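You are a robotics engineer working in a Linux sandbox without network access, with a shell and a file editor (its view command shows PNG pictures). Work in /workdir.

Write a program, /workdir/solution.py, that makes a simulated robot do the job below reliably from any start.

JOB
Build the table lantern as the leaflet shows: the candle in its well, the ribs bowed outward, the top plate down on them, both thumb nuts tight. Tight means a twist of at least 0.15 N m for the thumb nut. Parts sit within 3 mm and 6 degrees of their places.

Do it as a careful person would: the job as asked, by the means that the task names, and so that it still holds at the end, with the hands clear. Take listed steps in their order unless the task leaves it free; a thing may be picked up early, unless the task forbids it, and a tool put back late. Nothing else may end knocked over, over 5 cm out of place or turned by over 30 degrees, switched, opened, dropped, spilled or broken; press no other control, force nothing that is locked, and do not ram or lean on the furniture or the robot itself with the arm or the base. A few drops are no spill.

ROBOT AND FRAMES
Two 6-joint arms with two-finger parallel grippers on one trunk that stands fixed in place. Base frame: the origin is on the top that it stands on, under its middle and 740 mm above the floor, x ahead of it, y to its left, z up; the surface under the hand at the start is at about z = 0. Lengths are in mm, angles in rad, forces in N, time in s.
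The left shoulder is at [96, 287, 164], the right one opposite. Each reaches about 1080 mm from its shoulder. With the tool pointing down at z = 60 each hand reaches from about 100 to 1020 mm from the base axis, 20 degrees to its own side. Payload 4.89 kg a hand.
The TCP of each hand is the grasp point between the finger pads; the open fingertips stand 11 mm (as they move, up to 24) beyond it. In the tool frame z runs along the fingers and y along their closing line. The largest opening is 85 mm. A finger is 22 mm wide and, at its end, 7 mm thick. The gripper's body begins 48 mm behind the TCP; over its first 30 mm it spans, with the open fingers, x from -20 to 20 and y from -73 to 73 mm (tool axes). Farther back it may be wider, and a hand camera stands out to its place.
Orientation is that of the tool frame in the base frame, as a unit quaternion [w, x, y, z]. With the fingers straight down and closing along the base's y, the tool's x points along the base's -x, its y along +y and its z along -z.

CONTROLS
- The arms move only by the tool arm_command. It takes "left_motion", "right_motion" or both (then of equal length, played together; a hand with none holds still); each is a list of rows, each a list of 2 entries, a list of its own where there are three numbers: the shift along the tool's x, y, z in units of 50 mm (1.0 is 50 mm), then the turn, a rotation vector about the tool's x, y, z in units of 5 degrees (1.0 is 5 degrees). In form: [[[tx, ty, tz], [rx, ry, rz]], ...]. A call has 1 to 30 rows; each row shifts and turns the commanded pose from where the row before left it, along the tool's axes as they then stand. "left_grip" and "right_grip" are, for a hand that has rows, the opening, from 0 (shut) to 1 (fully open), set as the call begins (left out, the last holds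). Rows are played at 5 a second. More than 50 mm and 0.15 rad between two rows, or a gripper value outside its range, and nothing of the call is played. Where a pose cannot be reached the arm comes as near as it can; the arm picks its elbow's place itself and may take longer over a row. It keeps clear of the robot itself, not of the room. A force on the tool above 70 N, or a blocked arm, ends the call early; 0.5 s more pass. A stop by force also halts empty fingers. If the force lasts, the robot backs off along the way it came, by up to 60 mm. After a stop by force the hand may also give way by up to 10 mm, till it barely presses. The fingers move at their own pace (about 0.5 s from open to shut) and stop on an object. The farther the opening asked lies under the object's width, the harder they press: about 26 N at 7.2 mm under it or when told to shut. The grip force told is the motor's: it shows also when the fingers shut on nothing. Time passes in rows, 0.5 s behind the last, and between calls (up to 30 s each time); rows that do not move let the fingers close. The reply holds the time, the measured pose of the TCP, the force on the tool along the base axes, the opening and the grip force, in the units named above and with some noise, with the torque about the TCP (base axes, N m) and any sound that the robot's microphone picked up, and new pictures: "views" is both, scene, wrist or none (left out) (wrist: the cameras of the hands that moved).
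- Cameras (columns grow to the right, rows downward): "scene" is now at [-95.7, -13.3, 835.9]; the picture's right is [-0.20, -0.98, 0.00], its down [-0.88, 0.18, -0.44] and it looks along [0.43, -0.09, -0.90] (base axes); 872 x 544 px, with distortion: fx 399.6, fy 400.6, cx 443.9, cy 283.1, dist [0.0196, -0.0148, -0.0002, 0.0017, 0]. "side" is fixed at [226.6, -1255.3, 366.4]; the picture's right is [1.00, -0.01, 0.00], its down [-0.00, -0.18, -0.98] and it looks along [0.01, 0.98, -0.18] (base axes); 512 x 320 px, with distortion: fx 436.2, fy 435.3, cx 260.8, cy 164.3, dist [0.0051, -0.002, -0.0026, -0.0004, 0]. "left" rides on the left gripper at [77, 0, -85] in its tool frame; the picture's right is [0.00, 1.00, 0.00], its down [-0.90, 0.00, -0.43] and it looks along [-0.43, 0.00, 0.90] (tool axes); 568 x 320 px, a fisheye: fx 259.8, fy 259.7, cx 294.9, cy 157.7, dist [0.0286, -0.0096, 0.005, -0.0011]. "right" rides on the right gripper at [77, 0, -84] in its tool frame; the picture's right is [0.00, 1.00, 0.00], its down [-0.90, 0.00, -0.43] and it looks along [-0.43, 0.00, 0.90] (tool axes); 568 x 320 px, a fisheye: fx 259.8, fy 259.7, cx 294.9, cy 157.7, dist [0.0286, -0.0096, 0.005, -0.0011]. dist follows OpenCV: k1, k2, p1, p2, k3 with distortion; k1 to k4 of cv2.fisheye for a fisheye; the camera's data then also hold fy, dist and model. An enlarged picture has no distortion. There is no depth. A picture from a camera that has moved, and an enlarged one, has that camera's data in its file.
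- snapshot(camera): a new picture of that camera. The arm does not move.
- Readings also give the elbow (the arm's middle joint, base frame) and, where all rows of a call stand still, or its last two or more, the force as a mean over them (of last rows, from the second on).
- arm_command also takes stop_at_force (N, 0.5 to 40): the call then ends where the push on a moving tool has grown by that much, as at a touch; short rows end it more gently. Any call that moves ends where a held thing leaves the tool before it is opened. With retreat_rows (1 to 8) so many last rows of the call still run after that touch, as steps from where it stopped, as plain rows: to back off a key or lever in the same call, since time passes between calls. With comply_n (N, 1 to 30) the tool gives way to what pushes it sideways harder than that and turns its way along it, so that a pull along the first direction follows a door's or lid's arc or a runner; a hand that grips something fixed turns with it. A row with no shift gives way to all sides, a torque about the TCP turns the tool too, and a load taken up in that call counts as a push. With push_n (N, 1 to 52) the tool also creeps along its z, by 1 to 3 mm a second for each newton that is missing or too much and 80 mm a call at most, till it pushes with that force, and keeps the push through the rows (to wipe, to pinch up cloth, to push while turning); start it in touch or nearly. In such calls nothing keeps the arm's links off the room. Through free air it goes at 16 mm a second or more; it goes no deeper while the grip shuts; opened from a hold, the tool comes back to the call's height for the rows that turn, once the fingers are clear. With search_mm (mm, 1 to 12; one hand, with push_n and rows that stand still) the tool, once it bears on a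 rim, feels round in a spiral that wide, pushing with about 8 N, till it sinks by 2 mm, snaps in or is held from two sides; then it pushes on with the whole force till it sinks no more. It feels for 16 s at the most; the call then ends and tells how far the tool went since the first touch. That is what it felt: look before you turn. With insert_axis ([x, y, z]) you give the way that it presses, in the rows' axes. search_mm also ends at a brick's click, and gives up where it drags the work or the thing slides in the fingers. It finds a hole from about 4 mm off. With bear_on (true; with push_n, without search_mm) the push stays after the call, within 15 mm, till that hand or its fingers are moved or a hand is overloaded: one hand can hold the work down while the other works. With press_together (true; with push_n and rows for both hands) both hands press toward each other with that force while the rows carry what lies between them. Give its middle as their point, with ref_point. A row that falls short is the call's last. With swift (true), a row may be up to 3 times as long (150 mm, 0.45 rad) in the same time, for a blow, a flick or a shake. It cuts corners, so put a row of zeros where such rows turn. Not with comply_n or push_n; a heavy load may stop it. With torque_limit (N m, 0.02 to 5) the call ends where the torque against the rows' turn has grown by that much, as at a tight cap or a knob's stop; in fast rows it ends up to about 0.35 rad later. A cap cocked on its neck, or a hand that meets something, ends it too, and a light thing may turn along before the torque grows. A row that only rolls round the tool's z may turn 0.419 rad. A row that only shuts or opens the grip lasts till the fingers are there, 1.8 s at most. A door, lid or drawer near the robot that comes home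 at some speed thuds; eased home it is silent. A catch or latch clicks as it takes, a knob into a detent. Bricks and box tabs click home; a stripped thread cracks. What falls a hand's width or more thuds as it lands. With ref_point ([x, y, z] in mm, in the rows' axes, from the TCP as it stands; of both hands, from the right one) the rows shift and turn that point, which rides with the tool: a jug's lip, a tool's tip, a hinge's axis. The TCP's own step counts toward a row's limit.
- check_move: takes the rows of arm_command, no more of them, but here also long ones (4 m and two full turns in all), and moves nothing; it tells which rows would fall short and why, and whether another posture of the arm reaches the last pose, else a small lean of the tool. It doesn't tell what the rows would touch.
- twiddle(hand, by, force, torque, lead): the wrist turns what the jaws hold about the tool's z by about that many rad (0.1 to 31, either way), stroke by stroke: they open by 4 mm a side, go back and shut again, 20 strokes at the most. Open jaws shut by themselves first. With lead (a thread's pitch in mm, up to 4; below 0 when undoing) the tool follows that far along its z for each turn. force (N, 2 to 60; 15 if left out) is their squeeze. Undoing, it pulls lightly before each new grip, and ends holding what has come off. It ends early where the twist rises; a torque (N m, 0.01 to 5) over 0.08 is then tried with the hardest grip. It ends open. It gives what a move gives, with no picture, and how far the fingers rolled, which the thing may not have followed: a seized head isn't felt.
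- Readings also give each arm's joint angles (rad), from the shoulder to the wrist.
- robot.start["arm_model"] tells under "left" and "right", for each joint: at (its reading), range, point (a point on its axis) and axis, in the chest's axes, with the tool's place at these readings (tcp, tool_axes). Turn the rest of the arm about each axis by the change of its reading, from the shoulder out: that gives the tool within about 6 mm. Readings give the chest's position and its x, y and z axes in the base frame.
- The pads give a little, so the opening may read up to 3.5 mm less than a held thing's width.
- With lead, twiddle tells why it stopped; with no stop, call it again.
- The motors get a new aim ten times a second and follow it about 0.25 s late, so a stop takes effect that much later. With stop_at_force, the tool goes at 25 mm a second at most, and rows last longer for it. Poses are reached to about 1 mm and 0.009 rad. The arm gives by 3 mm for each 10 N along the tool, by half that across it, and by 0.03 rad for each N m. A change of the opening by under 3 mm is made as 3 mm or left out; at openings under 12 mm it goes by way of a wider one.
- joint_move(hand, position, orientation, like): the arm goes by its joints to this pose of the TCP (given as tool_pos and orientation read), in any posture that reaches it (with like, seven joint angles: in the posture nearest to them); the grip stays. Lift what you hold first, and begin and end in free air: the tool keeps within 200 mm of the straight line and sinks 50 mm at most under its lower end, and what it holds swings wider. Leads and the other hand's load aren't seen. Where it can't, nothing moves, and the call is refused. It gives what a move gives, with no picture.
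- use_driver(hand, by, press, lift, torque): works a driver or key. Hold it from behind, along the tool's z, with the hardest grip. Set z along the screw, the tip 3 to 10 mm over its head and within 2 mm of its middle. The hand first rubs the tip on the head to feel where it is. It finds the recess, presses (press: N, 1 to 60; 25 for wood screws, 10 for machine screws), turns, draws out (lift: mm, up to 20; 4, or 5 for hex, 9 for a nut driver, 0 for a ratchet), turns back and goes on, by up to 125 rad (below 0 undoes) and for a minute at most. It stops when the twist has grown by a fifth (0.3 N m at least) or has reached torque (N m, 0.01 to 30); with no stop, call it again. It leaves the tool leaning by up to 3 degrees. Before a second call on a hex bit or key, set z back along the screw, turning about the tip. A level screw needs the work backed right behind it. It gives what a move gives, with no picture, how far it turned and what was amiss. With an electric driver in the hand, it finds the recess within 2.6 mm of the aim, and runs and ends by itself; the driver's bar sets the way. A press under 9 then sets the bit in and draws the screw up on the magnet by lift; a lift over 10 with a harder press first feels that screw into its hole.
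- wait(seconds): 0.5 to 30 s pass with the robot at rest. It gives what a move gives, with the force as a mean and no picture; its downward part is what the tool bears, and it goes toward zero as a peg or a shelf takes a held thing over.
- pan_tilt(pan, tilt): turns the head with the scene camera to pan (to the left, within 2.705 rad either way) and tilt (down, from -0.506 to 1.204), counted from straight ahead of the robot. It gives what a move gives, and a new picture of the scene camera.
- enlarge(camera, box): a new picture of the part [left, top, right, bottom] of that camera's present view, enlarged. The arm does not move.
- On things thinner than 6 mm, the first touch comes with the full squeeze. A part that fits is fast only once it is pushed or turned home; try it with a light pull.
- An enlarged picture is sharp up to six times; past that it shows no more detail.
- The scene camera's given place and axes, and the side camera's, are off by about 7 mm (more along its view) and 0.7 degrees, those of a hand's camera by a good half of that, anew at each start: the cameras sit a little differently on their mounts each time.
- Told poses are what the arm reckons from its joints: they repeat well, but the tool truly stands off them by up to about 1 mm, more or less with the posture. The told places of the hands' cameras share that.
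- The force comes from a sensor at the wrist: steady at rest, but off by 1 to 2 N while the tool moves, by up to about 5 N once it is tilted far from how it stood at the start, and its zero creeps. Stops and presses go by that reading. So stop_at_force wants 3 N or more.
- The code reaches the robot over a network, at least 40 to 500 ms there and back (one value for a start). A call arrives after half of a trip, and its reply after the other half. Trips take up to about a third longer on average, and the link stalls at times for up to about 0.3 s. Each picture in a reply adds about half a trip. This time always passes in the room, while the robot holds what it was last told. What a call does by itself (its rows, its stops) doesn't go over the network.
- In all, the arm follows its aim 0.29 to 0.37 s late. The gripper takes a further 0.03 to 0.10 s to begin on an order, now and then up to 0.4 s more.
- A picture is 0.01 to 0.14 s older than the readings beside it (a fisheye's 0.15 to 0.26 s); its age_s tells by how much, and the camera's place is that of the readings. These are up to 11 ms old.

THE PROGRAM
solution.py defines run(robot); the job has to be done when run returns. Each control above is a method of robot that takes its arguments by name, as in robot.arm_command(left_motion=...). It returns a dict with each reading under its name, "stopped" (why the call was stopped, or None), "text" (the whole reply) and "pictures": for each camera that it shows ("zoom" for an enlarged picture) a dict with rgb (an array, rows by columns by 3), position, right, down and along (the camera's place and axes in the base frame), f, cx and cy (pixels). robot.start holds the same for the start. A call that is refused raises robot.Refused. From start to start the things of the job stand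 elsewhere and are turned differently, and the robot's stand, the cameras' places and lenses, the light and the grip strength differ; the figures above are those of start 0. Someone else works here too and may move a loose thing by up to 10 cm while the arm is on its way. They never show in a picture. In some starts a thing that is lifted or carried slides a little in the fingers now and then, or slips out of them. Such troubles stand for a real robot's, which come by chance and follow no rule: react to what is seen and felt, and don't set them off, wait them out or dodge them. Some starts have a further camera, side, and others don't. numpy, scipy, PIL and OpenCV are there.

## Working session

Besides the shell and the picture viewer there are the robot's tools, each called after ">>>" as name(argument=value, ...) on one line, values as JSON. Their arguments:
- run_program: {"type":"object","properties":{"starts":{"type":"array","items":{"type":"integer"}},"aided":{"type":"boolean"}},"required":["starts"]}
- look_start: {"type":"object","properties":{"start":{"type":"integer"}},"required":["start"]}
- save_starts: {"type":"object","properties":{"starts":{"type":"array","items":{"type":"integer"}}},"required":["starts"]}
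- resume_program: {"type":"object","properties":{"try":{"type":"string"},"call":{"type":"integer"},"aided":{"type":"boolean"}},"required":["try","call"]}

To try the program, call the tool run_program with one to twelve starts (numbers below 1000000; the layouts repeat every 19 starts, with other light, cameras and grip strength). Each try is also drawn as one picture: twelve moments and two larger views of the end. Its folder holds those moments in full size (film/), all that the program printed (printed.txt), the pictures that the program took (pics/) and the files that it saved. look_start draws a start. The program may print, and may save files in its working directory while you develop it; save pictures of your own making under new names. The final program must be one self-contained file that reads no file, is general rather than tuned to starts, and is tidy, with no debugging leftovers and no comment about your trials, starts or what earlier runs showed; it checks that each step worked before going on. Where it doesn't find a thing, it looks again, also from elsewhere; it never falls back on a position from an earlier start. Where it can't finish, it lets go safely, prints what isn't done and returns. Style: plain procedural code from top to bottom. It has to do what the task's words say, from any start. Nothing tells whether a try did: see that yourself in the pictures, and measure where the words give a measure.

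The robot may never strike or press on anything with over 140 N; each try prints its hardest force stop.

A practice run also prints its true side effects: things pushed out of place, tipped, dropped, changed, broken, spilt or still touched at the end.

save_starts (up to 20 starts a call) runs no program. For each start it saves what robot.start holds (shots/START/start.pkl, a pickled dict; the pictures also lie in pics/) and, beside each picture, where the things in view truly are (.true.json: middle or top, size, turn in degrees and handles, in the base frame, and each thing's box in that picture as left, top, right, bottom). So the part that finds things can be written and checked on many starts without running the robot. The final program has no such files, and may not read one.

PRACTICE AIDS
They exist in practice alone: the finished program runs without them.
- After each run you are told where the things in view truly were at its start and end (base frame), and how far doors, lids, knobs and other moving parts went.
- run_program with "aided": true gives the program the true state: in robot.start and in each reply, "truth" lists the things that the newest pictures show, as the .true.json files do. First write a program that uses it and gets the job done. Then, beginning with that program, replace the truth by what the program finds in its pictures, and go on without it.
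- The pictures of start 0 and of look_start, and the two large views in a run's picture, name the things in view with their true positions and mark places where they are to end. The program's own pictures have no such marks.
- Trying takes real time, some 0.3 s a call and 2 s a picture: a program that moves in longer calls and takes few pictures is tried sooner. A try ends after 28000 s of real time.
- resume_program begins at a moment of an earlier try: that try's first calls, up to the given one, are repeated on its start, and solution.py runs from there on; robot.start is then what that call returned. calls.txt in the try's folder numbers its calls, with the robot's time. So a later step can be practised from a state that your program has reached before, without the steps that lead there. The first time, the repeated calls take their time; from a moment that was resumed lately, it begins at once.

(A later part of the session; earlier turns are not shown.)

```bash
cd /workdir; ls; ls src dev runs; wc -l src/*.py; cat src/p1_arm.py
```

```text
__pycache__
dev
pics
runs
shots
solution.py
src
start0
tmp
dev:
build.sh
debug.py
e1.py
e2.py
e3.py
e4.py
e5.py
e6.py
e7.py
e8.py
e9.py
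fake.py
fit0.py
geo1.py
geo2.py
geo3.py
lib0.py
mont.py
rect.py
t_maps.py

runs:
002_start0
003_start0
004_start0
005_start0
006_start0
007_start0
008_start0
008_start1
008_start11
008_start12
008_start19
008_start20
008_start22
008_start3
008_start5
008_start7
008_start8
008_start9
009_start0
010_start1
010_start10
010_start12
010_start13
010_start14
010_start17
010_start18
010_start2
010_start4
010_start6
011_start12
011_start14
012_start0
013_start0
014_start0

src:
p1_arm.py
p2_parts.py
p3_see.py
p4_look.py
p5_do.py
  398 src/p1_arm.py
  104 src/p2_parts.py
  305 src/p3_see.py
  204 src/p4_look.py
  142 src/p5_do.py
 1153 total
"""Builds the table lantern: candle, six ribs, top plate, two thumb nuts.

Lengths are in mm and angles in rad. A pose is a 4 x 4 matrix in the base frame.
"""
import cv2
import numpy as np
from scipy.spatial.distance import cdist
from scipy.spatial.transform import Rotation

HANDS = ('left', 'right')
OTHER = {'left': 'right', 'right': 'left'}
DOWN = np.diag([-1.0, 1.0, -1.0, 1.0])
STILL = [[[0, 0, 0], [0, 0, 0]]]

readings = {}   # the robot's newest readings
arms = {}       # per hand: the arm's shape, commanded pose, opening, camera and load
things = {}     # per part: its kind and its pose, as last seen
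room = {}       # the walls and whatever else stays put
dice = np.random.default_rng(0)


class Trouble(Exception):
    """A step did not go as it should."""


# ---------------------------------------------------------------- poses

def shift(x=0.0, y=0.0, z=0.0):
    pose = np.eye(4)
    pose[:3, 3] = x, y, z
    return pose


def turn(x=0.0, y=0.0, z=0.0):
    pose = np.eye(4)
    pose[:3, :3] = Rotation.from_rotvec([x, y, z]).as_matrix()
    return pose


def inverse(pose):
    return np.linalg.inv(pose)


def apply(pose, points):
    return np.asarray(points) @ pose[:3, :3].T + pose[:3, 3]


def unit(vectors):
    return vectors / (np.linalg.norm(vectors, axis=-1, keepdims=True) + 1e-12)


def rotvec(pose):
    return Rotation.from_matrix(pose[..., :3, :3]).as_rotvec()


def yaw_of(pose):
    return np.arctan2(pose[1, 0], pose[0, 0])


def apart(a, b):
    """Distance and angle between two poses."""
    return np.linalg.norm(a[:3, 3] - b[:3, 3]), np.linalg.norm(rotvec(inverse(a) @ b))


def straight(a, b, step):
    """Poses from a (left out) to b along a line, at most step apart."""
    distance, angle = apart(a, b)
    count = max(1, int(np.ceil(max(distance / step, angle / min(0.14, step / 150)))))
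    spin, way = rotvec(inverse(a) @ b), b[:3, 3] - a[:3, 3]
    return [shift(*way * k / count) @ a @ turn(*spin * k / count) for k in range(1, count + 1)]


# ---------------------------------------------------------------- the arms' shape

def arm_shape(start, hand):
    """Link lengths and joint ranges, from the robot's own model."""
    model = start['arm_model'][hand]
    points, axes = np.array(model['point']), np.array(model['axis'])
    in_plane = points - np.outer((points - points[0]) @ axes[1], axes[1])
    return dict(foot=points[0] + start['chest position'], side=np.sign(axes[0][2]),
                upper=np.linalg.norm(in_plane[3] - in_plane[1]),
                fore=np.linalg.norm(in_plane[4] - in_plane[3]),
                offset=(points[5] - points[0]) @ axes[1],
                wrist=abs((points[6] - points[5]) @ axes[5]),
                tool=abs((model['tcp'] - points[5]) @ axes[6]),
                range=np.delete(np.array(model['range']), 2, 0))


def joints_for(hand, poses):
    """The six joint angles for each pose; NaN where it is out of reach."""
    arm = arms[hand]
    poses = np.reshape(poses, (-1, 4, 4))
    x, z = poses[:, :3, 0], poses[:, :3, 2]
    wrist = poses[:, :3, 3] - arm['tool'] * z - arm['foot']
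    with np.errstate(invalid='ignore'):
        heading = np.arctan2(wrist[:, 1], wrist[:, 0]) - np.arcsin(arm['offset'] / np.hypot(*wrist[:, :2].T))
        ahead = np.c_[np.cos(heading), np.sin(heading), 0 * heading]
        across = np.cross([0, 0, 1.0], ahead)
        link = unit(np.cross(z, across))
        reach = wrist - arm['wrist'] * link
        out, up = (reach * ahead).sum(1), reach[:, 2]
        elbow = np.arccos((out**2 + up**2 - arm['upper']**2 - arm['fore']**2) / (2 * arm['upper'] * arm['fore']))
    lean = np.arctan2(out, up) - np.arctan2(arm['fore'] * np.sin(elbow), arm['upper'] + arm['fore'] * np.cos(elbow))
    pitch = lean + elbow + np.arctan2(link[:, 2], (link * ahead).sum(1))
    swing = np.arccos(arm['side'] * (z * across).sum(1))
    roll = np.arctan2(-(x * np.cross(z, link)).sum(1), -(x * link).sum(1))
    return np.c_[arm['side'] * heading, lean, elbow, pitch, swing, arm['side'] * roll]


def posture(hand, joints):
    """The tool's poses and the arm's links (end, end, radius) at these joint angles."""
    arm = arms[hand]
    heading, lean, elbow, pitch, swing, roll = np.reshape(joints, (-1, 6)).T[..., None]
    side, up = arm['side'], np.array([0, 0, 1.0])
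    ahead = np.hstack([np.cos(heading), side * np.sin(heading), 0 * heading])
    inward = side * np.cross(up, ahead)
    foot = arm['foot'] + 0 * ahead
    bend = foot + arm['upper'] * (np.sin(lean) * ahead + np.cos(lean) * up)
    end = bend + arm['fore'] * (np.sin(lean + elbow) * ahead + np.cos(lean + elbow) * up)
    link = np.cos(lean + elbow - pitch) * ahead - np.sin(lean + elbow - pitch) * up
    z = np.cos(swing) * inward + side * np.sin(swing) * np.cross(inward, link)
    x = -np.cos(roll) * link - side * np.sin(roll) * np.cross(z, link)
    knuckle = end + abs(arm['offset']) * inward
    wrist = knuckle + arm['wrist'] * link
    poses = np.tile(np.eye(4), (len(z), 1, 1))
    poses[:, :3] = np.stack([x, np.cross(z, x), z, wrist + arm['tool'] * z], axis=2)
    links = [(foot - 130 * up, foot + 15 * up, 76), (foot, foot + 160 * inward, 68),
             (foot + 138 * inward, bend + 138 * inward, 60), (bend + 160 * inward, bend, 66),
             (bend + 7 * inward, end + 7 * inward, 52), (end - 20 * inward, knuckle, 48),
             (knuckle - 30 * link, wrist, 48), (wrist - 30 * z, wrist + (arm['tool'] - 165) * z, 44)]
    return poses, links


def finger_tip(width):
    """How far the fingertips stand beyond the TCP at this opening."""
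    return np.sqrt(57.5**2 - (width / 2 - 5.7)**2) - 33.0


def hand_boxes(width):
    """The gripper and its camera as boxes (low corner, high corner) in the tool frame."""
    face, tip = width / 2, finger_tip(width)
    knee = tip - 44.5
    finger = np.array([[[-11, face, knee + 5], [11, face + 7, tip]],
                       [[-7.5, face, knee], [7.5, face + 13.5, tip - 6]],
                       [[-14.5, face, knee - 13], [14.5, face + 20, knee + 4]],
                       [[-14, face, knee - 13], [14, face + 32, knee - 1]],
                       [[-14, 0, knee - 28], [14, face / 2 + 52, knee - 13]],
                       [[-14, 0, -95], [14, face / 4 + 64, knee - 28]],
                       [[-19.5, 0, -90], [19.5, max(face + 14, 20), knee - 8]]])
    mirrored = np.sort(finger * [1, -1, 1], axis=1)
    body = [[[-58, -18, -170], [38, 18, -77]], [[-29, -29, -170], [29, 29, -85]], [[-18, -41, -170], [18, 41, -85]],
            [[30, -20, -115], [100, 20, -76]]]
    return np.vstack([finger, mirrored, body])


# ---------------------------------------------------------------- keeping clear

def beads(a, b, radius, step):
    """Balls (x, y, z, radius) strung from a to b."""
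    count = int(np.linalg.norm(np.subtract(b, a)) / step) + 2
    return np.c_[np.linspace(a, b, count), np.full(count, radius)]


def placed(pose, balls):
    return np.c_[apply(pose, balls[:, :3]), balls[:, 3]]


def arm_balls(hand, joints, width=85.0):
    """An arm with its hand and its load, as balls."""
    poses, links = posture(hand, joints)
    balls = [beads(a[0], b[0], radius + 15, 30) for a, b, radius in links]
    palm = [beads([0, -45, -65], [0, 45, -65], 42, 30), beads([0, 0, -110], [0, 0, -140], 58, 30), beads([0, 0, -95], [78, 0, -95], 40, 30),
            beads([0, -width / 2, 10], [0, -width / 2 - 15, -30], 24, 15),
            beads([0, width / 2, 10], [0, width / 2 + 15, -30], 24, 15)]
    return np.vstack(balls + [placed(poses[0], np.vstack(palm))])


def obstacles(hand, skip=(), other_arm=True):
    """All that this hand's arm has to keep clear of, as balls."""
    balls = list(room['fixed'].values())
    balls += [placed(thing['pose'], BALLS[thing['kind']]) for name, thing in things.items()
              if name not in skip and name != arms[hand]['load']]
    other = OTHER[hand]
    if other_arm:
        balls.append(arm_balls(other, joints_for(other, arms[other]['aim']), arms[other]['width']))
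    else:
        balls.append(beads(arms[other]['foot'] - [0, 0, 130], arms[other]['foot'] + [0, 0, 15], 90, 30))
    return np.vstack(balls)


def link_gap(a, b, points):
    """Distances from points (n or 1, m, 3) to the segments from a to b (n, 3)."""
    way, to = (b - a)[:, None], points - a[:, None]
    along = np.clip((to * way).sum(2) / (way * way).sum(2), 0, 1)
    return np.linalg.norm(to - along[..., None] * way, axis=2)


def clearance(hand, joints, balls, width, load=None):
    """For each posture, the room that the hand, its load (balls in the tool frame) and the arm have to spare."""
    joints = np.reshape(joints, (-1, 6))
    low, high = arms[hand]['range'].T
    valid = ((joints > low + 0.05) & (joints < high - 0.05)).all(1) & (joints[:, 2] > 0.3) & (abs(joints[:, 4] - np.pi / 2) < 1.25)
    result = np.full(len(joints), -1000.0)
    if not valid.any():
        return result
    poses, links = posture(hand, joints[valid])
    boxes = hand_boxes(width)
    corners = np.array([[box[i, 0], box[j, 1], box[k, 2], 0] for box in boxes for i, j, k in np.ndindex(2, 2, 2)])
    outer = corners if load is None else np.vstack([corners, load])
    points = outer[:, :3] @ poses[:, :3, :3].transpose(0, 2, 1) + poses[:, None, :3, 3]
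    gaps = [8 * (points[..., 2] - outer[:, 3] - room['floor']).min(1), (room['walls'] - points[..., :2]).min((1, 2)) - 15]
    for index, (a, b, radius) in enumerate(links):
        if index > 0:
            gaps.append((link_gap(a, b, balls[None, :, :3]) - balls[:, 3]).min(1) - radius - 5)
            gaps.append((room['walls'] - np.maximum(a, b)[:, :2]).min(1) - radius - 10)
            gaps.append(np.minimum(a, b)[:, 2] - radius - 10)
        if index < 5:
            gaps.append((link_gap(a, b, points) - outer[:, 3]).min(1) - radius - 15)
        if index < 3:
            gaps += [link_gap(a, b, np.stack([c, d], 1)).min(1) - radius - size - 10 for c, d, size in links[5:]]
    gaps = np.min(gaps, axis=0)
    for index, pose in enumerate(poses):
        near = placed(inverse(pose), balls)
        near = near[np.linalg.norm(near[:, :3], axis=1) - near[:, 3] < 190]
        if len(near):
            outside = np.maximum(boxes[:, None, 0] - near[:, :3], near[:, :3] - boxes[:, None, 1])
            distance = np.linalg.norm(np.maximum(outside, 0), axis=2) + np.minimum(outside.max(2), 0)
            gaps[index] = min(gaps[index], (distance - near[:, 3]).min())
            if load is not None:
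                distance = np.linalg.norm(load[:, None, :3] - near[:, :3], axis=2)
                gaps[index] = min(gaps[index], (distance - near[:, 3] - load[:, 3:]).min())
    result[valid] = gaps
    return result


def load_balls(hand):
    """What the hand carries, as balls in the tool frame, with room for it to slide down in the fingers."""
    name = arms[hand]['load']
    if name is None:
        return None
    balls = placed(arms[hand]['hold'], BALLS[things[name]['kind']][::2])
    return np.vstack([balls, balls[1::2] + [*arms[hand]['aim'][2, :3] * -25, 0]])


def sweep(hand, joints, step):
    """Postures along straight joint moves through these, the tool going at most step (or a row's turn) between them."""
    postures = []
    for a, b in zip(joints, joints[1:]):
        fine = np.linspace(a, b, 60)
        poses = posture(hand, fine)[0]
        lengths = np.linalg.norm(np.diff(poses[:, :3, 3], axis=0), axis=1) / step
        angles = np.linalg.norm(rotvec(inverse(poses[:-1]) @ poses[1:]), axis=1) / 0.14
        gone = np.r_[0, np.cumsum(np.maximum(np.maximum(lengths, angles), abs(b - a).max() / 59 / 0.2) + 1e-9)]
        shares = np.interp(np.linspace(0, gone[-1], int(gone[-1]) + 2), gone, np.linspace(0, 1, 60))
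        postures += [a + share * (b - a) for share in shares[1:]]
    return np.array(postures)


def find_route(hand, goal, balls):
    """Postures that lead from where the arm is to the goal pose without touching anything, or None."""
    arm = arms[hand]
    width, load = arm['width'], load_balls(hand)
    ends = joints_for(hand, [arm['aim'], goal])
    spare = clearance(hand, ends, balls, width, load)
    if spare[1] < 0:
        return None
    needed = min(12.0, spare.min() - 1)
    known = {}

    def free(a, b):
        key = (a.tobytes(), b.tobytes())
        if key not in known:
            postures = sweep(hand, [a, b], 15) if np.isfinite(a + b).all() else None
            known[key] = postures is not None and all(
                clearance(hand, postures[k::4], balls, width, load).min(initial=needed) >= needed for k in (2, 0, 1, 3))
        return known[key]

    def raised(pose, height):
        return shift(z=max(0, height - pose[2, 3])) @ pose

    routes = [[ends[0], *joints_for(hand, [raised(arm['aim'], height), raised(goal, height)]), ends[1]]
              for height in (0, 120, 200, 260, 330, 400, 480)]
    for route in routes:
        if all(free(a, b) for a, b in zip(route, route[1:])):
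            return route
    exits = [[route[k] for route in routes if free(ends[k - 1], route[k])] for k in (1, 2)]
    for attempt in range(300 if all(exits) else 0):
        first, last = (options[dice.integers(len(options))] for options in exits)
        via = first + dice.random() * (last - first) + dice.normal(size=6) * [0.5, 0.4, 0.5, 0, 0, 0.5]
        via[3] = via[1] + via[2] + (first + last)[1:4] @ [-0.5, -0.5, 0.5]
        if clearance(hand, via, balls, width, load)[0] >= needed and free(first, via) and free(via, last):
            return [ends[0], first, via, last, ends[1]]
    return None


# ---------------------------------------------------------------- moving

def note(reply):
    readings.update({key: value for key, value in reply.items() if key != 'pictures'})
    return reply


def tool_pose(hand):
    w, x, y, z = readings[hand + '_orientation']
    pose = shift(*readings[hand + '_tool_pos'])
    pose[:3, :3] = Rotation.from_quat([x, y, z, w]).as_matrix()
    return pose


def follow(hand):
    """Corrects the commanded pose from the readings where the arm has ended up off it."""
    aim, told = arms[hand]['aim'], tool_pose(hand)
    distance, angle = apart(aim, told)
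    if distance > 1.5:
        aim[:3, 3] = told[:3, 3]
    if angle > 0.012:
        aim[:3, :3] = told[:3, :3]


def play(robot, hand, poses, **options):
    """Leads the tool through the poses. Returns why it was stopped, or None."""
    arm = arms[hand]
    whole = np.array([arm['aim'], *poses])
    for first in range(0, len(poses), 30):
        chain = whole[first:first + 31]
        steps = inverse(chain[:-1]) @ chain[1:]
        rows = [[(step[:3, 3] / 50).tolist(), (np.degrees(rotvec(step)) / 5).tolist()] for step in steps]
        reply = note(robot.arm_command(**{hand + '_motion': rows}, **options))
        arm['aim'] = chain[-1].copy()
        follow(hand)
        if reply['stopped']:
            return reply['stopped']
    return None


def slide(robot, hand, goal, step=40, **options):
    """Moves the tool to the goal in a straight line. Returns why it was stopped, or None."""
    return play(robot, hand, [*straight(arms[hand]['aim'], goal, step), goal], **options)


def set_fingers(robot, hand, width):
    note(robot.arm_command(**{hand + '_motion': STILL * 2, hand + '_grip': width / 85}))
    arms[hand]['width'] = max(readings[hand + '_width'], 0.0)


def travel(robot, hand, goal):
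    """Takes the tool to the goal pose by a free way."""
    route = find_route(hand, goal, obstacles(hand))
    if route is None:
        raise Trouble(f'the {hand} arm has no free way')
    legs = [posture(hand, sweep(hand, [a, b], 45))[0] for a, b in zip(route, route[1:]) if abs(a - b).max() > 1e-6]
    stopped = play(robot, hand, [pose for leg in legs for pose in (*leg, leg[-1])])
    distance, angle = apart(tool_pose(hand), goal)
    if stopped or distance > 8 or angle > 0.03:
        raise Trouble(f'the {hand} arm did not get there: {stopped}')


def make_room(robot, hand, poses):
    """Parks the other arm, if it is where this one needs to be for these poses."""
    other = OTHER[hand]
    joints = joints_for(hand, [arms[hand]['aim'], *poses])
    needed = np.vstack([arm_balls(hand, posture) for posture in [*joints, *np.linspace(joints[0], joints[1], 5)[1:-1]]])

    def gap(joints):
        balls = arm_balls(other, joints)
        return (cdist(balls[:, :3], needed[:, :3]) - balls[:, 3:] - needed[:, 3]).min()

    now = joints_for(other, arms[other]['aim'])[0]
    if gap(now) > 40:
        return
    parks = np.array([[heading, lean, elbow, lean + elbow, np.pi / 2, np.clip(now[5], -1.5, 1.5)]
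                      for heading in np.arange(-2.0, 2.01, 0.2)
                      for lean, elbow in ((0.1, 1.3), (0.05, 0.8), (-0.25, 1.5), (-0.3, 0.9), (-0.6, 1.5), (0.4, 0.5))])
    balls = obstacles(other)
    parks = parks[clearance(other, parks, balls, arms[other]['width'], load_balls(other)) > 10]
    merits = np.array([min(gap(park), 90) - 15 * abs(park - now)[:3].sum() for park in parks])
    for index in np.argsort(-merits)[:6]:
        goal = posture(other, parks[index])[0][0]
        if gap(parks[index]) > gap(now) and find_route(other, goal, balls) is not None:
            return travel(robot, other, goal)


def go(robot, hand, goal, later=()):
    make_room(robot, hand, [goal, *later])
    travel(robot, hand, goal)


def room_at(hand, poses, width, skip=(), load=None):
    """The least clearance at these tool poses, given that the other arm can make way."""
    return clearance(hand, joints_for(hand, poses), obstacles(hand, skip, other_arm=False), width, load).min()


def effort(hand, pose):
    """How far the arm's joints are from this pose."""
    joints = joints_for(hand, [arms[hand]['aim'], pose])
    return np.nan_to_num(abs(joints[1] - joints[0]) @ [2, 1, 1, 0, 1, 0.5], nan=100)
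```

```bash
cd /workdir; cat src/p2_parts.py; cat src/p3_see.py
```

```text
# ---------------------------------------------------------------- the parts, each in its own frame

ROD_RADIUS, ROD_TOP, SLOT_RADIUS, BASE_TOP, WELL_FLOOR = 53.0, 156.0, 48.0, 18.0, 6.0
RIB_HEIGHT, TENON = 120.0, 11.5


def polygon(radius, corners, z=0.0):
    angles = np.arange(corners) * 2 * np.pi / corners
    return np.c_[radius * np.cos(angles), radius * np.sin(angles), np.full(corners, z)]


def rib_line(across, heights):
    """Points of a rib's middle plane: across runs from -1 (hollow edge) to 1 (bowed edge); its foot is at z = 0."""
    bow = np.sin(np.pi * heights / RIB_HEIGHT)
    return np.c_[16 * bow + across * (14 - 3.5 * bow), 0 * heights, heights]


def slab(radius, z, size):
    """A hexagonal plate as balls of this size."""
    rings = [polygon(r, 6, z) for r in np.arange(radius - size * 0.6, 0, -18)]
    return np.vstack([beads(a, b, size, 12)[1:] for ring in rings for a, b in zip(ring, np.roll(ring, 1, 0))])


def with_radius(points, radius):
    return np.c_[points, np.full(len(points), radius)]


def edge(a, b, face, behind, colour, step):
    """Rows of: a point on the edge, its direction, the normal of the face on its left, that of the face
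    which has to be turned away for the edge to show, and the mix of colours in which the left side is brighter."""
    count = int(np.ceil(np.linalg.norm(b - a) / step))
    return [np.r_[a + (b - a) * (k + 0.5) / count, unit(b - a), face, behind, colour] for k in range(count)]


def outline(corners, face, colour, step):
    """The edges of a flat face, from its corners (anticlockwise; clockwise for a hole)."""
    return [row for a, b in zip(corners, np.roll(corners, -1, 0)) for row in edge(a, b, face, np.zeros(3), colour, step)]


def silhouette(rings, colour, step):
    """The edges that may bound a solid, from its cross-sections (anticlockwise, bottom to top)."""
    rings = np.array([0 * rings[0] + rings[0].mean(0), *rings, 0 * rings[-1] + rings[-1].mean(0)])
    quads = np.stack([rings[:-1], np.roll(rings[:-1], -1, 1), np.roll(rings[1:], -1, 1), rings[1:]])
    faces = unit(np.cross(quads[2] - quads[0], quads[3] - quads[1]))
    beside = [np.roll(faces, 1, 0), np.roll(faces, -1, 1), np.roll(faces, -1, 0), np.roll(faces, 1, 1)]
    return [row for side, k, j in np.ndindex(quads.shape[:3]) if faces[k, j] @ beside[side][k, j] < 0.9999
            for row in edge(quads[side, k, j], quads[(side + 1) % 4, k, j], faces[k, j], beside[side][k, j], colour, step)]


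def rectangle(length, width, z):
    return np.array([[-1, -1, 0], [1, -1, 0], [1, 1, 0], [-1, 1, 0]]) * [length / 2, width / 2, 0] + [0, 0, z]


def slot(index):
    """The pose, in the base's frame, of the rib that stands in this slot."""
    return turn(z=np.pi / 6 + index * np.pi / 3) @ shift(SLOT_RADIUS, 0, BASE_TOP)


def plate_edges(radius, z, hole, slot_length, slot_width):
    rows = outline(polygon(radius, 6, z), UP, WOOD, 4) + outline(polygon(hole, 6, z)[::-1], UP, WOOD, 5)
    for index in range(6):
        rows += outline(apply(slot(index), rectangle(slot_length, slot_width, z - BASE_TOP))[::-1], UP, WOOD, 4)
    return rows


def rib_edges():
    heights = np.linspace(0, RIB_HEIGHT, 25)
    hollow, bowed, half = rib_line(-1, heights), rib_line(1, heights), np.array([0, 3, 0])
    rows = silhouette(np.stack([hollow - half, bowed - half, bowed + half, hollow + half], 1), DARK, 2.5)
    for side in (-1, 1):
        corners = np.vstack([bowed, hollow[::-1]]) + side * half
        rows += outline(corners[::-side], [0, side, 0], TEAL, 5)
        for centre in rib_line(0, RIB_HEIGHT * np.linspace(0.26, 0.74, 5)):
            rows += outline(polygon(2.5, 8)[::side, [0, 2, 1]] + centre + side * half, [0, side, 0], TEAL, 5)
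    return rows


UP = np.array([0, 0, 1.0])
WOOD, TEAL, BRASS, FLAME, DARK, ANY = np.array([[0.7, 0.3, -0.6], [-1, 0.5, 0.5], [0.3, 0, -0.9], [0.5, 0, -0.8],
                                                [-0.5, -0.4, -0.4], [0, 0, 0]])
EDGES = {
    'base': np.array(plate_edges(82, BASE_TOP, 23.2, 16.4, 6.3)),
    'top': np.array(plate_edges(76, 6, 26.06, 11.9, 6.8)
                    + [row for x in (-ROD_RADIUS, ROD_RADIUS) for row in outline(polygon(2.85, 12, 6)[::-1] + [x, 0, 0], UP, WOOD, 3)]),
    'rods': np.array([row for x in (-ROD_RADIUS, ROD_RADIUS)
                      for row in silhouette([polygon(2.5, 12, z) + [x, 0, 0] for z in (30, ROD_TOP - 3)], ANY, 5)]),
    'rib': np.array(rib_edges()),
    'candle': np.array(silhouette([polygon(radius, 48, z) for radius, z in ((19, 0), (19, 46), (17.5, 48))], ANY, 3)
                       + outline(polygon(15, 36, 48)[::-1], UP, ANY, 3)
                       + silhouette([polygon(radius, 24, z) for radius, z in ((2.2, 45), (4.7, 53.5), (3.8, 61), (1, 69))], FLAME, 1.5)),
    'nut': np.array(silhouette([polygon(13, 12, 6), polygon(13, 12, 15)], BRASS, 1.5)
                    + outline(polygon(2.8, 24, 15)[::-1], UP, -DARK, 1)),
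}
BALLS = {
    'base': np.vstack([slab(82, 9, 9)] + [beads([x, 0, 20], [x, 0, ROD_TOP - 2], 2.5, 4) for x in (-ROD_RADIUS, ROD_RADIUS)]),
    'top': np.vstack([slab(76, 3, 3)] + [beads([0, -33, z], [0, 33, z], 3, 6) for z in (12, 24, 36, 45)]),
    'rib': np.vstack([with_radius(rib_line(across, np.linspace(2, RIB_HEIGHT - 2, 22)), 3) for across in (-0.78, 0, 0.78)]
                     + [beads([-5, 0, 3 - TENON], [5, 0, 3 - TENON], 3, 5), beads([-3, 0, RIB_HEIGHT + 2], [3, 0, RIB_HEIGHT + 2], 3, 5)]),
    'candle': np.vstack([with_radius(polygon(13, 10, z), 6) for z in (6, 19, 32, 45)] + [beads([0, 0, 52], [0, 0, 64], 5, 5)]),
    'nut': np.vstack([with_radius(polygon(8, 10, 10), 5), [[0, 0, 6, 6]]]),
    'rack': np.vstack([beads([-16, y, -9], [32, y, -9], 9, 13) for y in (-24, -12, 0, 12, 24)]),
}


# ---------------------------------------------------------------- pictures

def camera_pose(picture):
    pose = shift(*picture['position'])
    pose[:3, :3] = Rotation.from_matrix(np.c_[picture['right'], picture['down'], picture['along']]).as_matrix()
    return pose


def present_view(hand):
    """The hand camera as it stands now, without a picture."""
    tool = tool_pose(hand)
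    bodies = [arm_balls(side, joints_for(side, arms[side]['aim']), arms[side]['width']) for side in HANDS]
    bodies = np.vstack(bodies + [room['fixed']['mast']])
    bodies = bodies[np.linalg.norm(bodies[:, :3] - (tool @ arms[hand]['mount'])[:3, 3], axis=1) > bodies[:, 3] + 150]
    return dict(arms[hand]['lens'], hand=hand, tool=tool, width=arms[hand]['width'], bodies=bodies)


def as_view(picture, hand):
    """A hand camera's picture. Its axes tell the tool's orientation more finely than the readings do."""
    view = dict(present_view(hand), model=None, fy=picture['f'])
    view.update(picture)
    view['tool'][:3, :3] = camera_pose(picture)[:3, :3] @ arms[hand]['told mount'][:3, :3].T
    return view


def snapshot(robot, hand):
    return as_view(robot.snapshot(camera=hand)['pictures'][hand], hand)


def close_up(robot, hand, points):
    """An enlarged picture of these points, or None if they are out of sight."""
    view = present_view(hand)
    pixels = project(view, points)
    pixels = pixels[in_picture(view, pixels)]
    if len(pixels) < len(points) / 4:
        return None
    middle = (pixels.min(0) + pixels.max(0)) / 2
    half = max(np.ptp(pixels, axis=0).max() / 2 + 14, 40)
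    box = np.clip([middle - half, middle + half], 0, view['rgb'].shape[1::-1]).astype(int)
    return as_view(robot.enlarge(camera=hand, box=box.ravel().tolist())['pictures']['zoom'], hand)


def eye_of(view):
    return view['tool'] @ arms[view['hand']]['mount']


def project(view, points, eye=None):
    """Pixel positions of points; far outside the picture for those behind the camera."""
    local = apply(inverse(eye_of(view) if eye is None else eye), points)
    flat = local[..., :2] / np.maximum(local[..., 2:], 1e-3)
    if view.get('model') == 'fisheye':
        radius = np.linalg.norm(flat, axis=-1, keepdims=True) + 1e-9
        angle = np.arctan(radius)
        flat = flat / radius * angle * np.polyval([*view['dist'][::-1], 1], angle**2)
        flat[angle[..., 0] > 1.03] = 1e3
    return flat * [view['f'], view.get('fy', view['f'])] + [view['cx'], view['cy']]


def in_picture(view, pixels, margin=2):
    return ((pixels > margin) & (pixels < np.array(view['rgb'].shape[1::-1]) - 1 - margin)).all(-1)


def hidden(view, points, balls, margin):
    """Which points lie behind the hand's own fingers or behind the balls."""
    eye = eye_of(view)[:3, 3]
    length = np.linalg.norm(points - eye, axis=1)
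    along = unit(points - eye) @ (balls[:, :3] - eye).T
    miss = ((balls[:, :3] - eye)**2).sum(1) - along**2
    covered = ((miss < (balls[:, 3] + margin)**2) & (along > 0) & (along < length[:, None] - balls[:, 3])).any(1)
    local = inverse(view['tool'])
    origin = apply(local, eye)
    way = apply(local, points) - origin + 1e-9
    boxes = hand_boxes(view['width'])[:-4] + [[-margin] * 3, [margin] * 3]
    crossings = (boxes[:, :, None] - origin) / way
    enter, leave = crossings.min(1).max(2), crossings.max(1).min(2)
    return covered | ((enter < leave) & (enter < 1) & (leave > 0)).any(0)


def sample(image, pixels):
    pixels = np.clip(pixels, -10, 3000).astype(np.float32)
    return cv2.remap(image, pixels[..., 0], pixels[..., 1], cv2.INTER_LINEAR, borderMode=cv2.BORDER_REPLICATE)


def table_colour(view):
    """The colour that the bare table has in this picture: of the large surfaces it is the least warm."""
    grid = ground((40, 560, -560, 560), 10, 0).reshape(-1, 3)
    pixels = project(view, grid)
    colours = sample(view['rgb'], pixels[None])[0].astype(np.float32)
    colours = colours[in_picture(view, pixels) & (colours.min(1) > 60) & (np.ptp(colours, axis=1) < 0.3 * colours.max(1))]
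    if len(colours) < 20:
        return np.full(3, 140, np.float32)
    order = np.argsort(colours[:, 0] / colours[:, 2])
    return np.median(colours[order[len(order) // 8:len(order) * 5 // 8]], axis=0)


def ramp(values, low, high):
    return np.clip((values - low) / (high - low), 0, 1)


def colour_class(view, name):
    """How well each pixel fits the colour of this name, from 0 to 1."""
    if 'tones' not in view:
        rgb = cv2.GaussianBlur(view['rgb'].astype(np.float32), (0, 0), 0.6) / table_colour(view)
        red, green, blue = rgb.transpose(2, 0, 1)
        view['tones'] = (rgb.max(2), (red - blue) / (red + blue + 0.05), (green - red) / (green + red + 0.05))
    light, warm, teal = view['tones']
    return {
        'table': lambda: cv2.erode(ramp(abs(warm), 0.07, 0.04) * ramp(light, 0.3, 0.4) * ramp(light, 1.35, 1.2)
                                   * ramp(cv2.morphologyEx(light, cv2.MORPH_GRADIENT, np.ones((3, 3))), 0.14, 0.08), np.ones((5, 5))),
        'wood': lambda: ramp(warm, 0.12, 0.2) * ramp(light, 0.6, 0.85),
        'brass': lambda: ramp(warm, 0.3, 0.45) * ramp(light, 0.2, 0.35),
        'wax': lambda: ramp(warm, 0.05, 0.09) * ramp(warm, 0.32, 0.24) * ramp(light, 0.6, 0.9),
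        'teal': lambda: ramp(teal, 0.08, 0.2),
        'rib': lambda: np.maximum(ramp(teal, 0.08, 0.2), ramp(light, 0.55, 0.38)),
    }[name]()


def ground(area, cell, z):
    """A level grid over area = (x low, x high, y low, y high); rows run along x."""
    x, y = np.meshgrid(np.arange(area[0], area[1], cell), np.arange(area[2], area[3], cell), indexing='ij')
    return np.dstack([x, y, np.full(x.shape, z)]).astype(float)


def from_above(views, name, area, cell, z):
    """Each view's colour class laid on the level z, and the weight that it deserves there."""
    fine, coarse = ground(area, cell, z), ground(area, 12, z)
    balls = np.vstack([np.zeros((0, 4))] + [balls[::2] + [0, 0, 0, 12] for key, balls in room['fixed'].items() if key.startswith('leaflet')])
    maps, weights = [], []
    for view in views:
        pixels = project(view, fine)
        covered = hidden(view, coarse.reshape(-1, 3), np.vstack([view['bodies'], balls]), 4).reshape(coarse.shape[:2])
        covered = sample(covered.astype(np.float32), (fine[..., 1::-1] - coarse[0, 0, 1::-1]) / 12)
        steep = unit(eye_of(view)[:3, 3] - fine)[..., 2]
        maps.append(sample(colour_class(view, name), pixels))
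        weights.append(in_picture(view, pixels) * (covered < 0.3) * np.maximum(steep, 0)**3)
    return np.array(maps), np.array(weights, np.float32)


def consensus(views, name, area, cell, z):
    """From -1 (all views say no) over 0 (unseen) to 1 (all views say yes)."""
    maps, weights = from_above(views, name, area, cell, z)
    return ((2 * maps - 1) * weights).sum(0) / (weights.sum(0) + 0.01)


# ---------------------------------------------------------------- measuring a part by its edges

def nudge(six):
    return shift(*six[:3]) @ turn(*six[3:])


def find_edges(view, eye, edges, pose, balls, reach):
    """Searches across the edges that should show. Returns their points (in the part's frame), the pixels where
    they were found, the direction across each, pixels per mm there, and whether the find is a clear one."""
    towards = unit(apply(inverse(pose), eye[:3, 3]) - edges[:, :3])
    edges = edges[((edges[:, 6:9] * towards).sum(1) > 0.03) & ((edges[:, 9:12] * towards).sum(1) <= 0.03)]
    points = apply(pose, edges[:, :3])
    shown = in_picture(view, project(view, points, eye), 4) & ~hidden(view, points, balls, 0.7)
    edges, points = edges[shown], points[shown]
    if len(edges) == 0:
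        return None
    pixels = project(view, points, eye)
    along = unit(project(view, points + 0.1 * edges[:, 3:6] @ pose[:3, :3].T, eye) - pixels)
    outward = along[:, ::-1] * [-1, 1]
    scale = view['f'] / np.linalg.norm(points - eye[:3, 3], axis=1)
    span = max(2.5, reach * np.median(scale))
    steps = np.arange(-span - 0.5, span + 1, 0.5)
    line = pixels[:, None] + steps[:, None] * outward[:, None]
    image = cv2.GaussianBlur(view['rgb'].astype(np.float32), (0, 0), 0.7 + 0.15 * np.median(scale))
    fall = -2 * np.gradient(np.mean([sample(image, line + k * along[:, None]) for k in (-2, 0, 2)], axis=0), axis=1)
    colour = edges[:, None, 12:]
    strength = np.where(colour.any(2), (fall * colour).sum(2), 0.6 * np.linalg.norm(fall, axis=2))
    peaks = (strength[:, 1:-1] >= strength[:, :-2]) & (strength[:, 1:-1] > strength[:, 2:])
    best = (peaks * np.sqrt(strength[:, 1:-1].clip(0)) * np.exp(-0.5 * (steps[1:-1] / span)**2)).argmax(1)
    before, at, after = (strength[np.arange(len(edges)), best + k] for k in range(3))
    offset = steps[best + 1] + 0.25 * np.clip((after - before) / (2 * at - before - after + 1e-6), -1, 1)
    clear = peaks[np.arange(len(edges)), best] & (at > 1.5)
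    return edges[:, :3], pixels + offset[:, None] * outward, outward, scale, clear


def fit_edges(views, kind, guess, slack, reach, balls=np.zeros((0, 4)), pivot=np.eye(4), mount_slack=None):
    """The pose near the guess at which the part's edges lie on those in the pictures, the share of its edges that do,
    and how far the camera's mount is off. The slacks say how far each may shift and turn, the part about the pivot."""
    slack = np.r_[slack, np.zeros(6) if mount_slack is None else mount_slack]
    free = np.flatnonzero(slack)
    change = np.zeros(12)

    def moved(change):
        return guess @ pivot @ nudge(change[:6]) @ inverse(pivot)

    def misses(change):
        pose, mount = moved(change), nudge(change[6:])
        return np.concatenate([((project(view, apply(pose, points), eye_of(view) @ mount) - pixels) * outward).sum(1) / scale
                               for view, (points, pixels, outward, scale, _) in finds])

    for window in (reach, reach, reach * 0.6, reach * 0.35, 0.9, 0.6):
        finds = [(view, find_edges(view, eye_of(view) @ nudge(change[6:]), EDGES[kind], moved(change), balls, window))
                 for view in views]
        finds = [(view, found) for view, found in finds if found is not None]
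        if not finds:
            return guess, 0.0, np.eye(4)
        clear = np.concatenate([found[4] for _, found in finds])
        miss = misses(change)
        slopes = np.array([(misses(change + 1e-3 * slack[k] * np.eye(12)[k]) - miss) * 1e3 for k in free]).T
        step = np.zeros(len(free))
        for tolerance in window * np.array([1, 0.6, 0.4, 0.3, 0.2, 0.2]):
            weights = clear / (1 + ((miss + slopes @ step) / tolerance)**2)**2 / (0.3 + 0.2 * window)**2
            weighted = slopes.T * weights
            step = -np.linalg.solve(weighted @ slopes + np.eye(len(free)), weighted @ miss + change[free] / slack[free])
        change[free] += step * slack[free]
    share = (clear & (abs(misses(change)) < 0.3)).sum() / max(len(clear), 40)
    return moved(change), share, nudge(change[6:])


# ---------------------------------------------------------------- finding parts on the table

TABLE = (-40, 800, -660, 800)


def patch(inside, size, cell=2.0):
    """The points of a square of this half size for which inside(x, y) holds."""
    points = ground((-size, size + 1, -size, size + 1), cell, 0).reshape(-1, 3)
    return points[inside(points[:, 0], points[:, 1])]


def hexagon_radius(x, y):
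    return np.max([abs(x * np.cos(a) + y * np.sin(a)) for a in np.radians([30, 90, 150])], axis=0) / np.cos(np.pi / 6)


def ring(low, high, radius=np.hypot):
    return patch(lambda x, y: (radius(x, y) >= low) & (radius(x, y) <= high), high)


def rib_slice(z, low, high):
    (hollow, _, _), (bowed, _, _) = rib_line(np.array([-1, 1]), np.array([z, z]) - BASE_TOP)
    return patch(lambda x, y: (np.maximum(abs(y), 2 + np.maximum(hollow - x, x - bowed)) >= low)
                 & (np.maximum(abs(y), 2 + np.maximum(hollow - x, x - bowed)) <= high), 50, 1.0)


# Per kind: the turns to try, and terms of colour class, level, points and weight.
PATTERNS = {
    'base': (np.radians(np.arange(0, 60, 5)), [('wood', 18, ring(60, 80, hexagon_radius), 0.4), ('wood', 18, ring(0, 40), 0.2),
                                               ('wood', 18, ring(84, 96, hexagon_radius), -0.4)]),
    'top': (np.radians(np.arange(0, 60, 5)), [('wood', 6, ring(56, 74, hexagon_radius), 0.4), ('wood', 6, ring(0, 18), -0.2),
                                              ('wood', 6, ring(78, 90, hexagon_radius), -0.4)]),
    'nut': ([0], [('brass', 12, ring(4, 11), 0.5), ('brass', 12, ring(19, 26), -0.3), ('brass', 12, ring(15, 19), -0.2)]),
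    'candle': ([0], [('wax', 47, ring(8, 18), 0.4), ('wax', 47, ring(24, 40), -0.45), ('wood', 55, ring(0, 3), 0.15)]),
    'rib': (np.radians(np.arange(0, 360, 10)),
            [term for z in (78, 108, 134) for term in (('rib', z, rib_slice(z, 0, 2), 0.13), ('rib', z, rib_slice(z, 8, 16), -0.13),
                                                       ('teal', z, rib_slice(z, 0, 2), 0.05))]),
}


def best_matches(maps, terms, yaws, area, cell, count, spacing):
    """The best places and turns for a pattern, as (score, pose), at least spacing apart."""
    scores = []
    for yaw in yaws:
        score = 0
        for name, z, points, weight in terms:
            cells = np.round(apply(turn(z=yaw), points)[:, :2] / cell).astype(int)
            size = abs(cells).max()
            kernel = np.zeros((2 * size + 1, 2 * size + 1), np.float32)
            np.add.at(kernel, tuple((cells + size).T), weight / len(cells))
            score = score + cv2.filter2D(maps[name, z], -1, kernel, borderType=cv2.BORDER_CONSTANT)
        scores.append(score)
    best, turns = np.max(scores, axis=0), np.argmax(scores, axis=0)
    grid = ground(area, cell, 0)
    matches = []
    for _ in range(count):
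        where = np.unravel_index(best.argmax(), best.shape)
        matches.append((best[where], shift(*grid[where]) @ turn(z=yaws[turns[where]])))
        best[np.linalg.norm(grid - grid[where], axis=2) < spacing] = -1
    return matches


def spot(views, kind, count, area=None):
    """Where parts of this kind most likely stand: (score, pose), the best first."""
    yaws, terms = PATTERNS[kind]
    area = area or (TABLE[0], room['walls'][0], TABLE[2], room['walls'][1])
    maps = {(name, z): consensus(views, name, area, 2.5, z) for name, z, _, _ in terms}
    matches = best_matches(maps, terms, yaws, area, 2.5, count, 80 if kind in ('base', 'top') else 28)
    return [(score, shift(z=BASE_TOP * (kind == 'rib')) @ pose) for score, pose in matches]


def map_room(views):
    """Takes the walls to stand where the table is last seen, and finds the leaflets that lean in front of them."""
    maps, weights = from_above(views, 'table', TABLE, 4, 0)
    bare = (maps * (weights > 0.05)).max(0).astype(np.float32)
    grid = ground(TABLE, 4, 0)
    for axis in (0, 1):
        lines = np.flatnonzero((bare > 0.5).sum(1 - axis) > 50)
        room['walls'][axis] = max(room['walls'][axis], np.moveaxis(grid, axis, 0)[lines.max(initial=0), 0, axis])
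    terms = [('table', 0, patch(lambda x, y: (x > 0) & (x < 90) & (abs(y) < 214), 214, 4), -0.5),
             ('table', 0, patch(lambda x, y: (x < 0) & (x > -25) & (abs(y) < 214), 214, 4), 0.35),
             ('table', 0, patch(lambda x, y: (x > 0) & (x < 30) & (abs(y) > 214), 240, 4), 0.15)]
    seen = (weights.max(0) > 0.05) & (grid[..., :2] < room['walls'] - 10).all(2)
    matches = best_matches({('table', 0): (2 * bare - 1) * seen}, terms, np.radians(np.arange(-30, 31, 2)), TABLE, 4, 3, 380)
    room['fixed'] = {key: balls for key, balls in room['fixed'].items() if not key.startswith('leaflet')}
    for index, (score, pose) in enumerate(matches):
        if score > 0.55:
            sheet = [beads([18, y, 8], [160, y, 256], 14, 20) for y in np.linspace(-202, 202, 22)]
            sides = [beads([x, y, 8], [160, y, 256], 14, 20) for y in (-202, 202) for x in (80, 140, 200)]
            room['fixed'][f'leaflet {index}'] = placed(pose, np.vstack(sheet + sides))
    return matches
```

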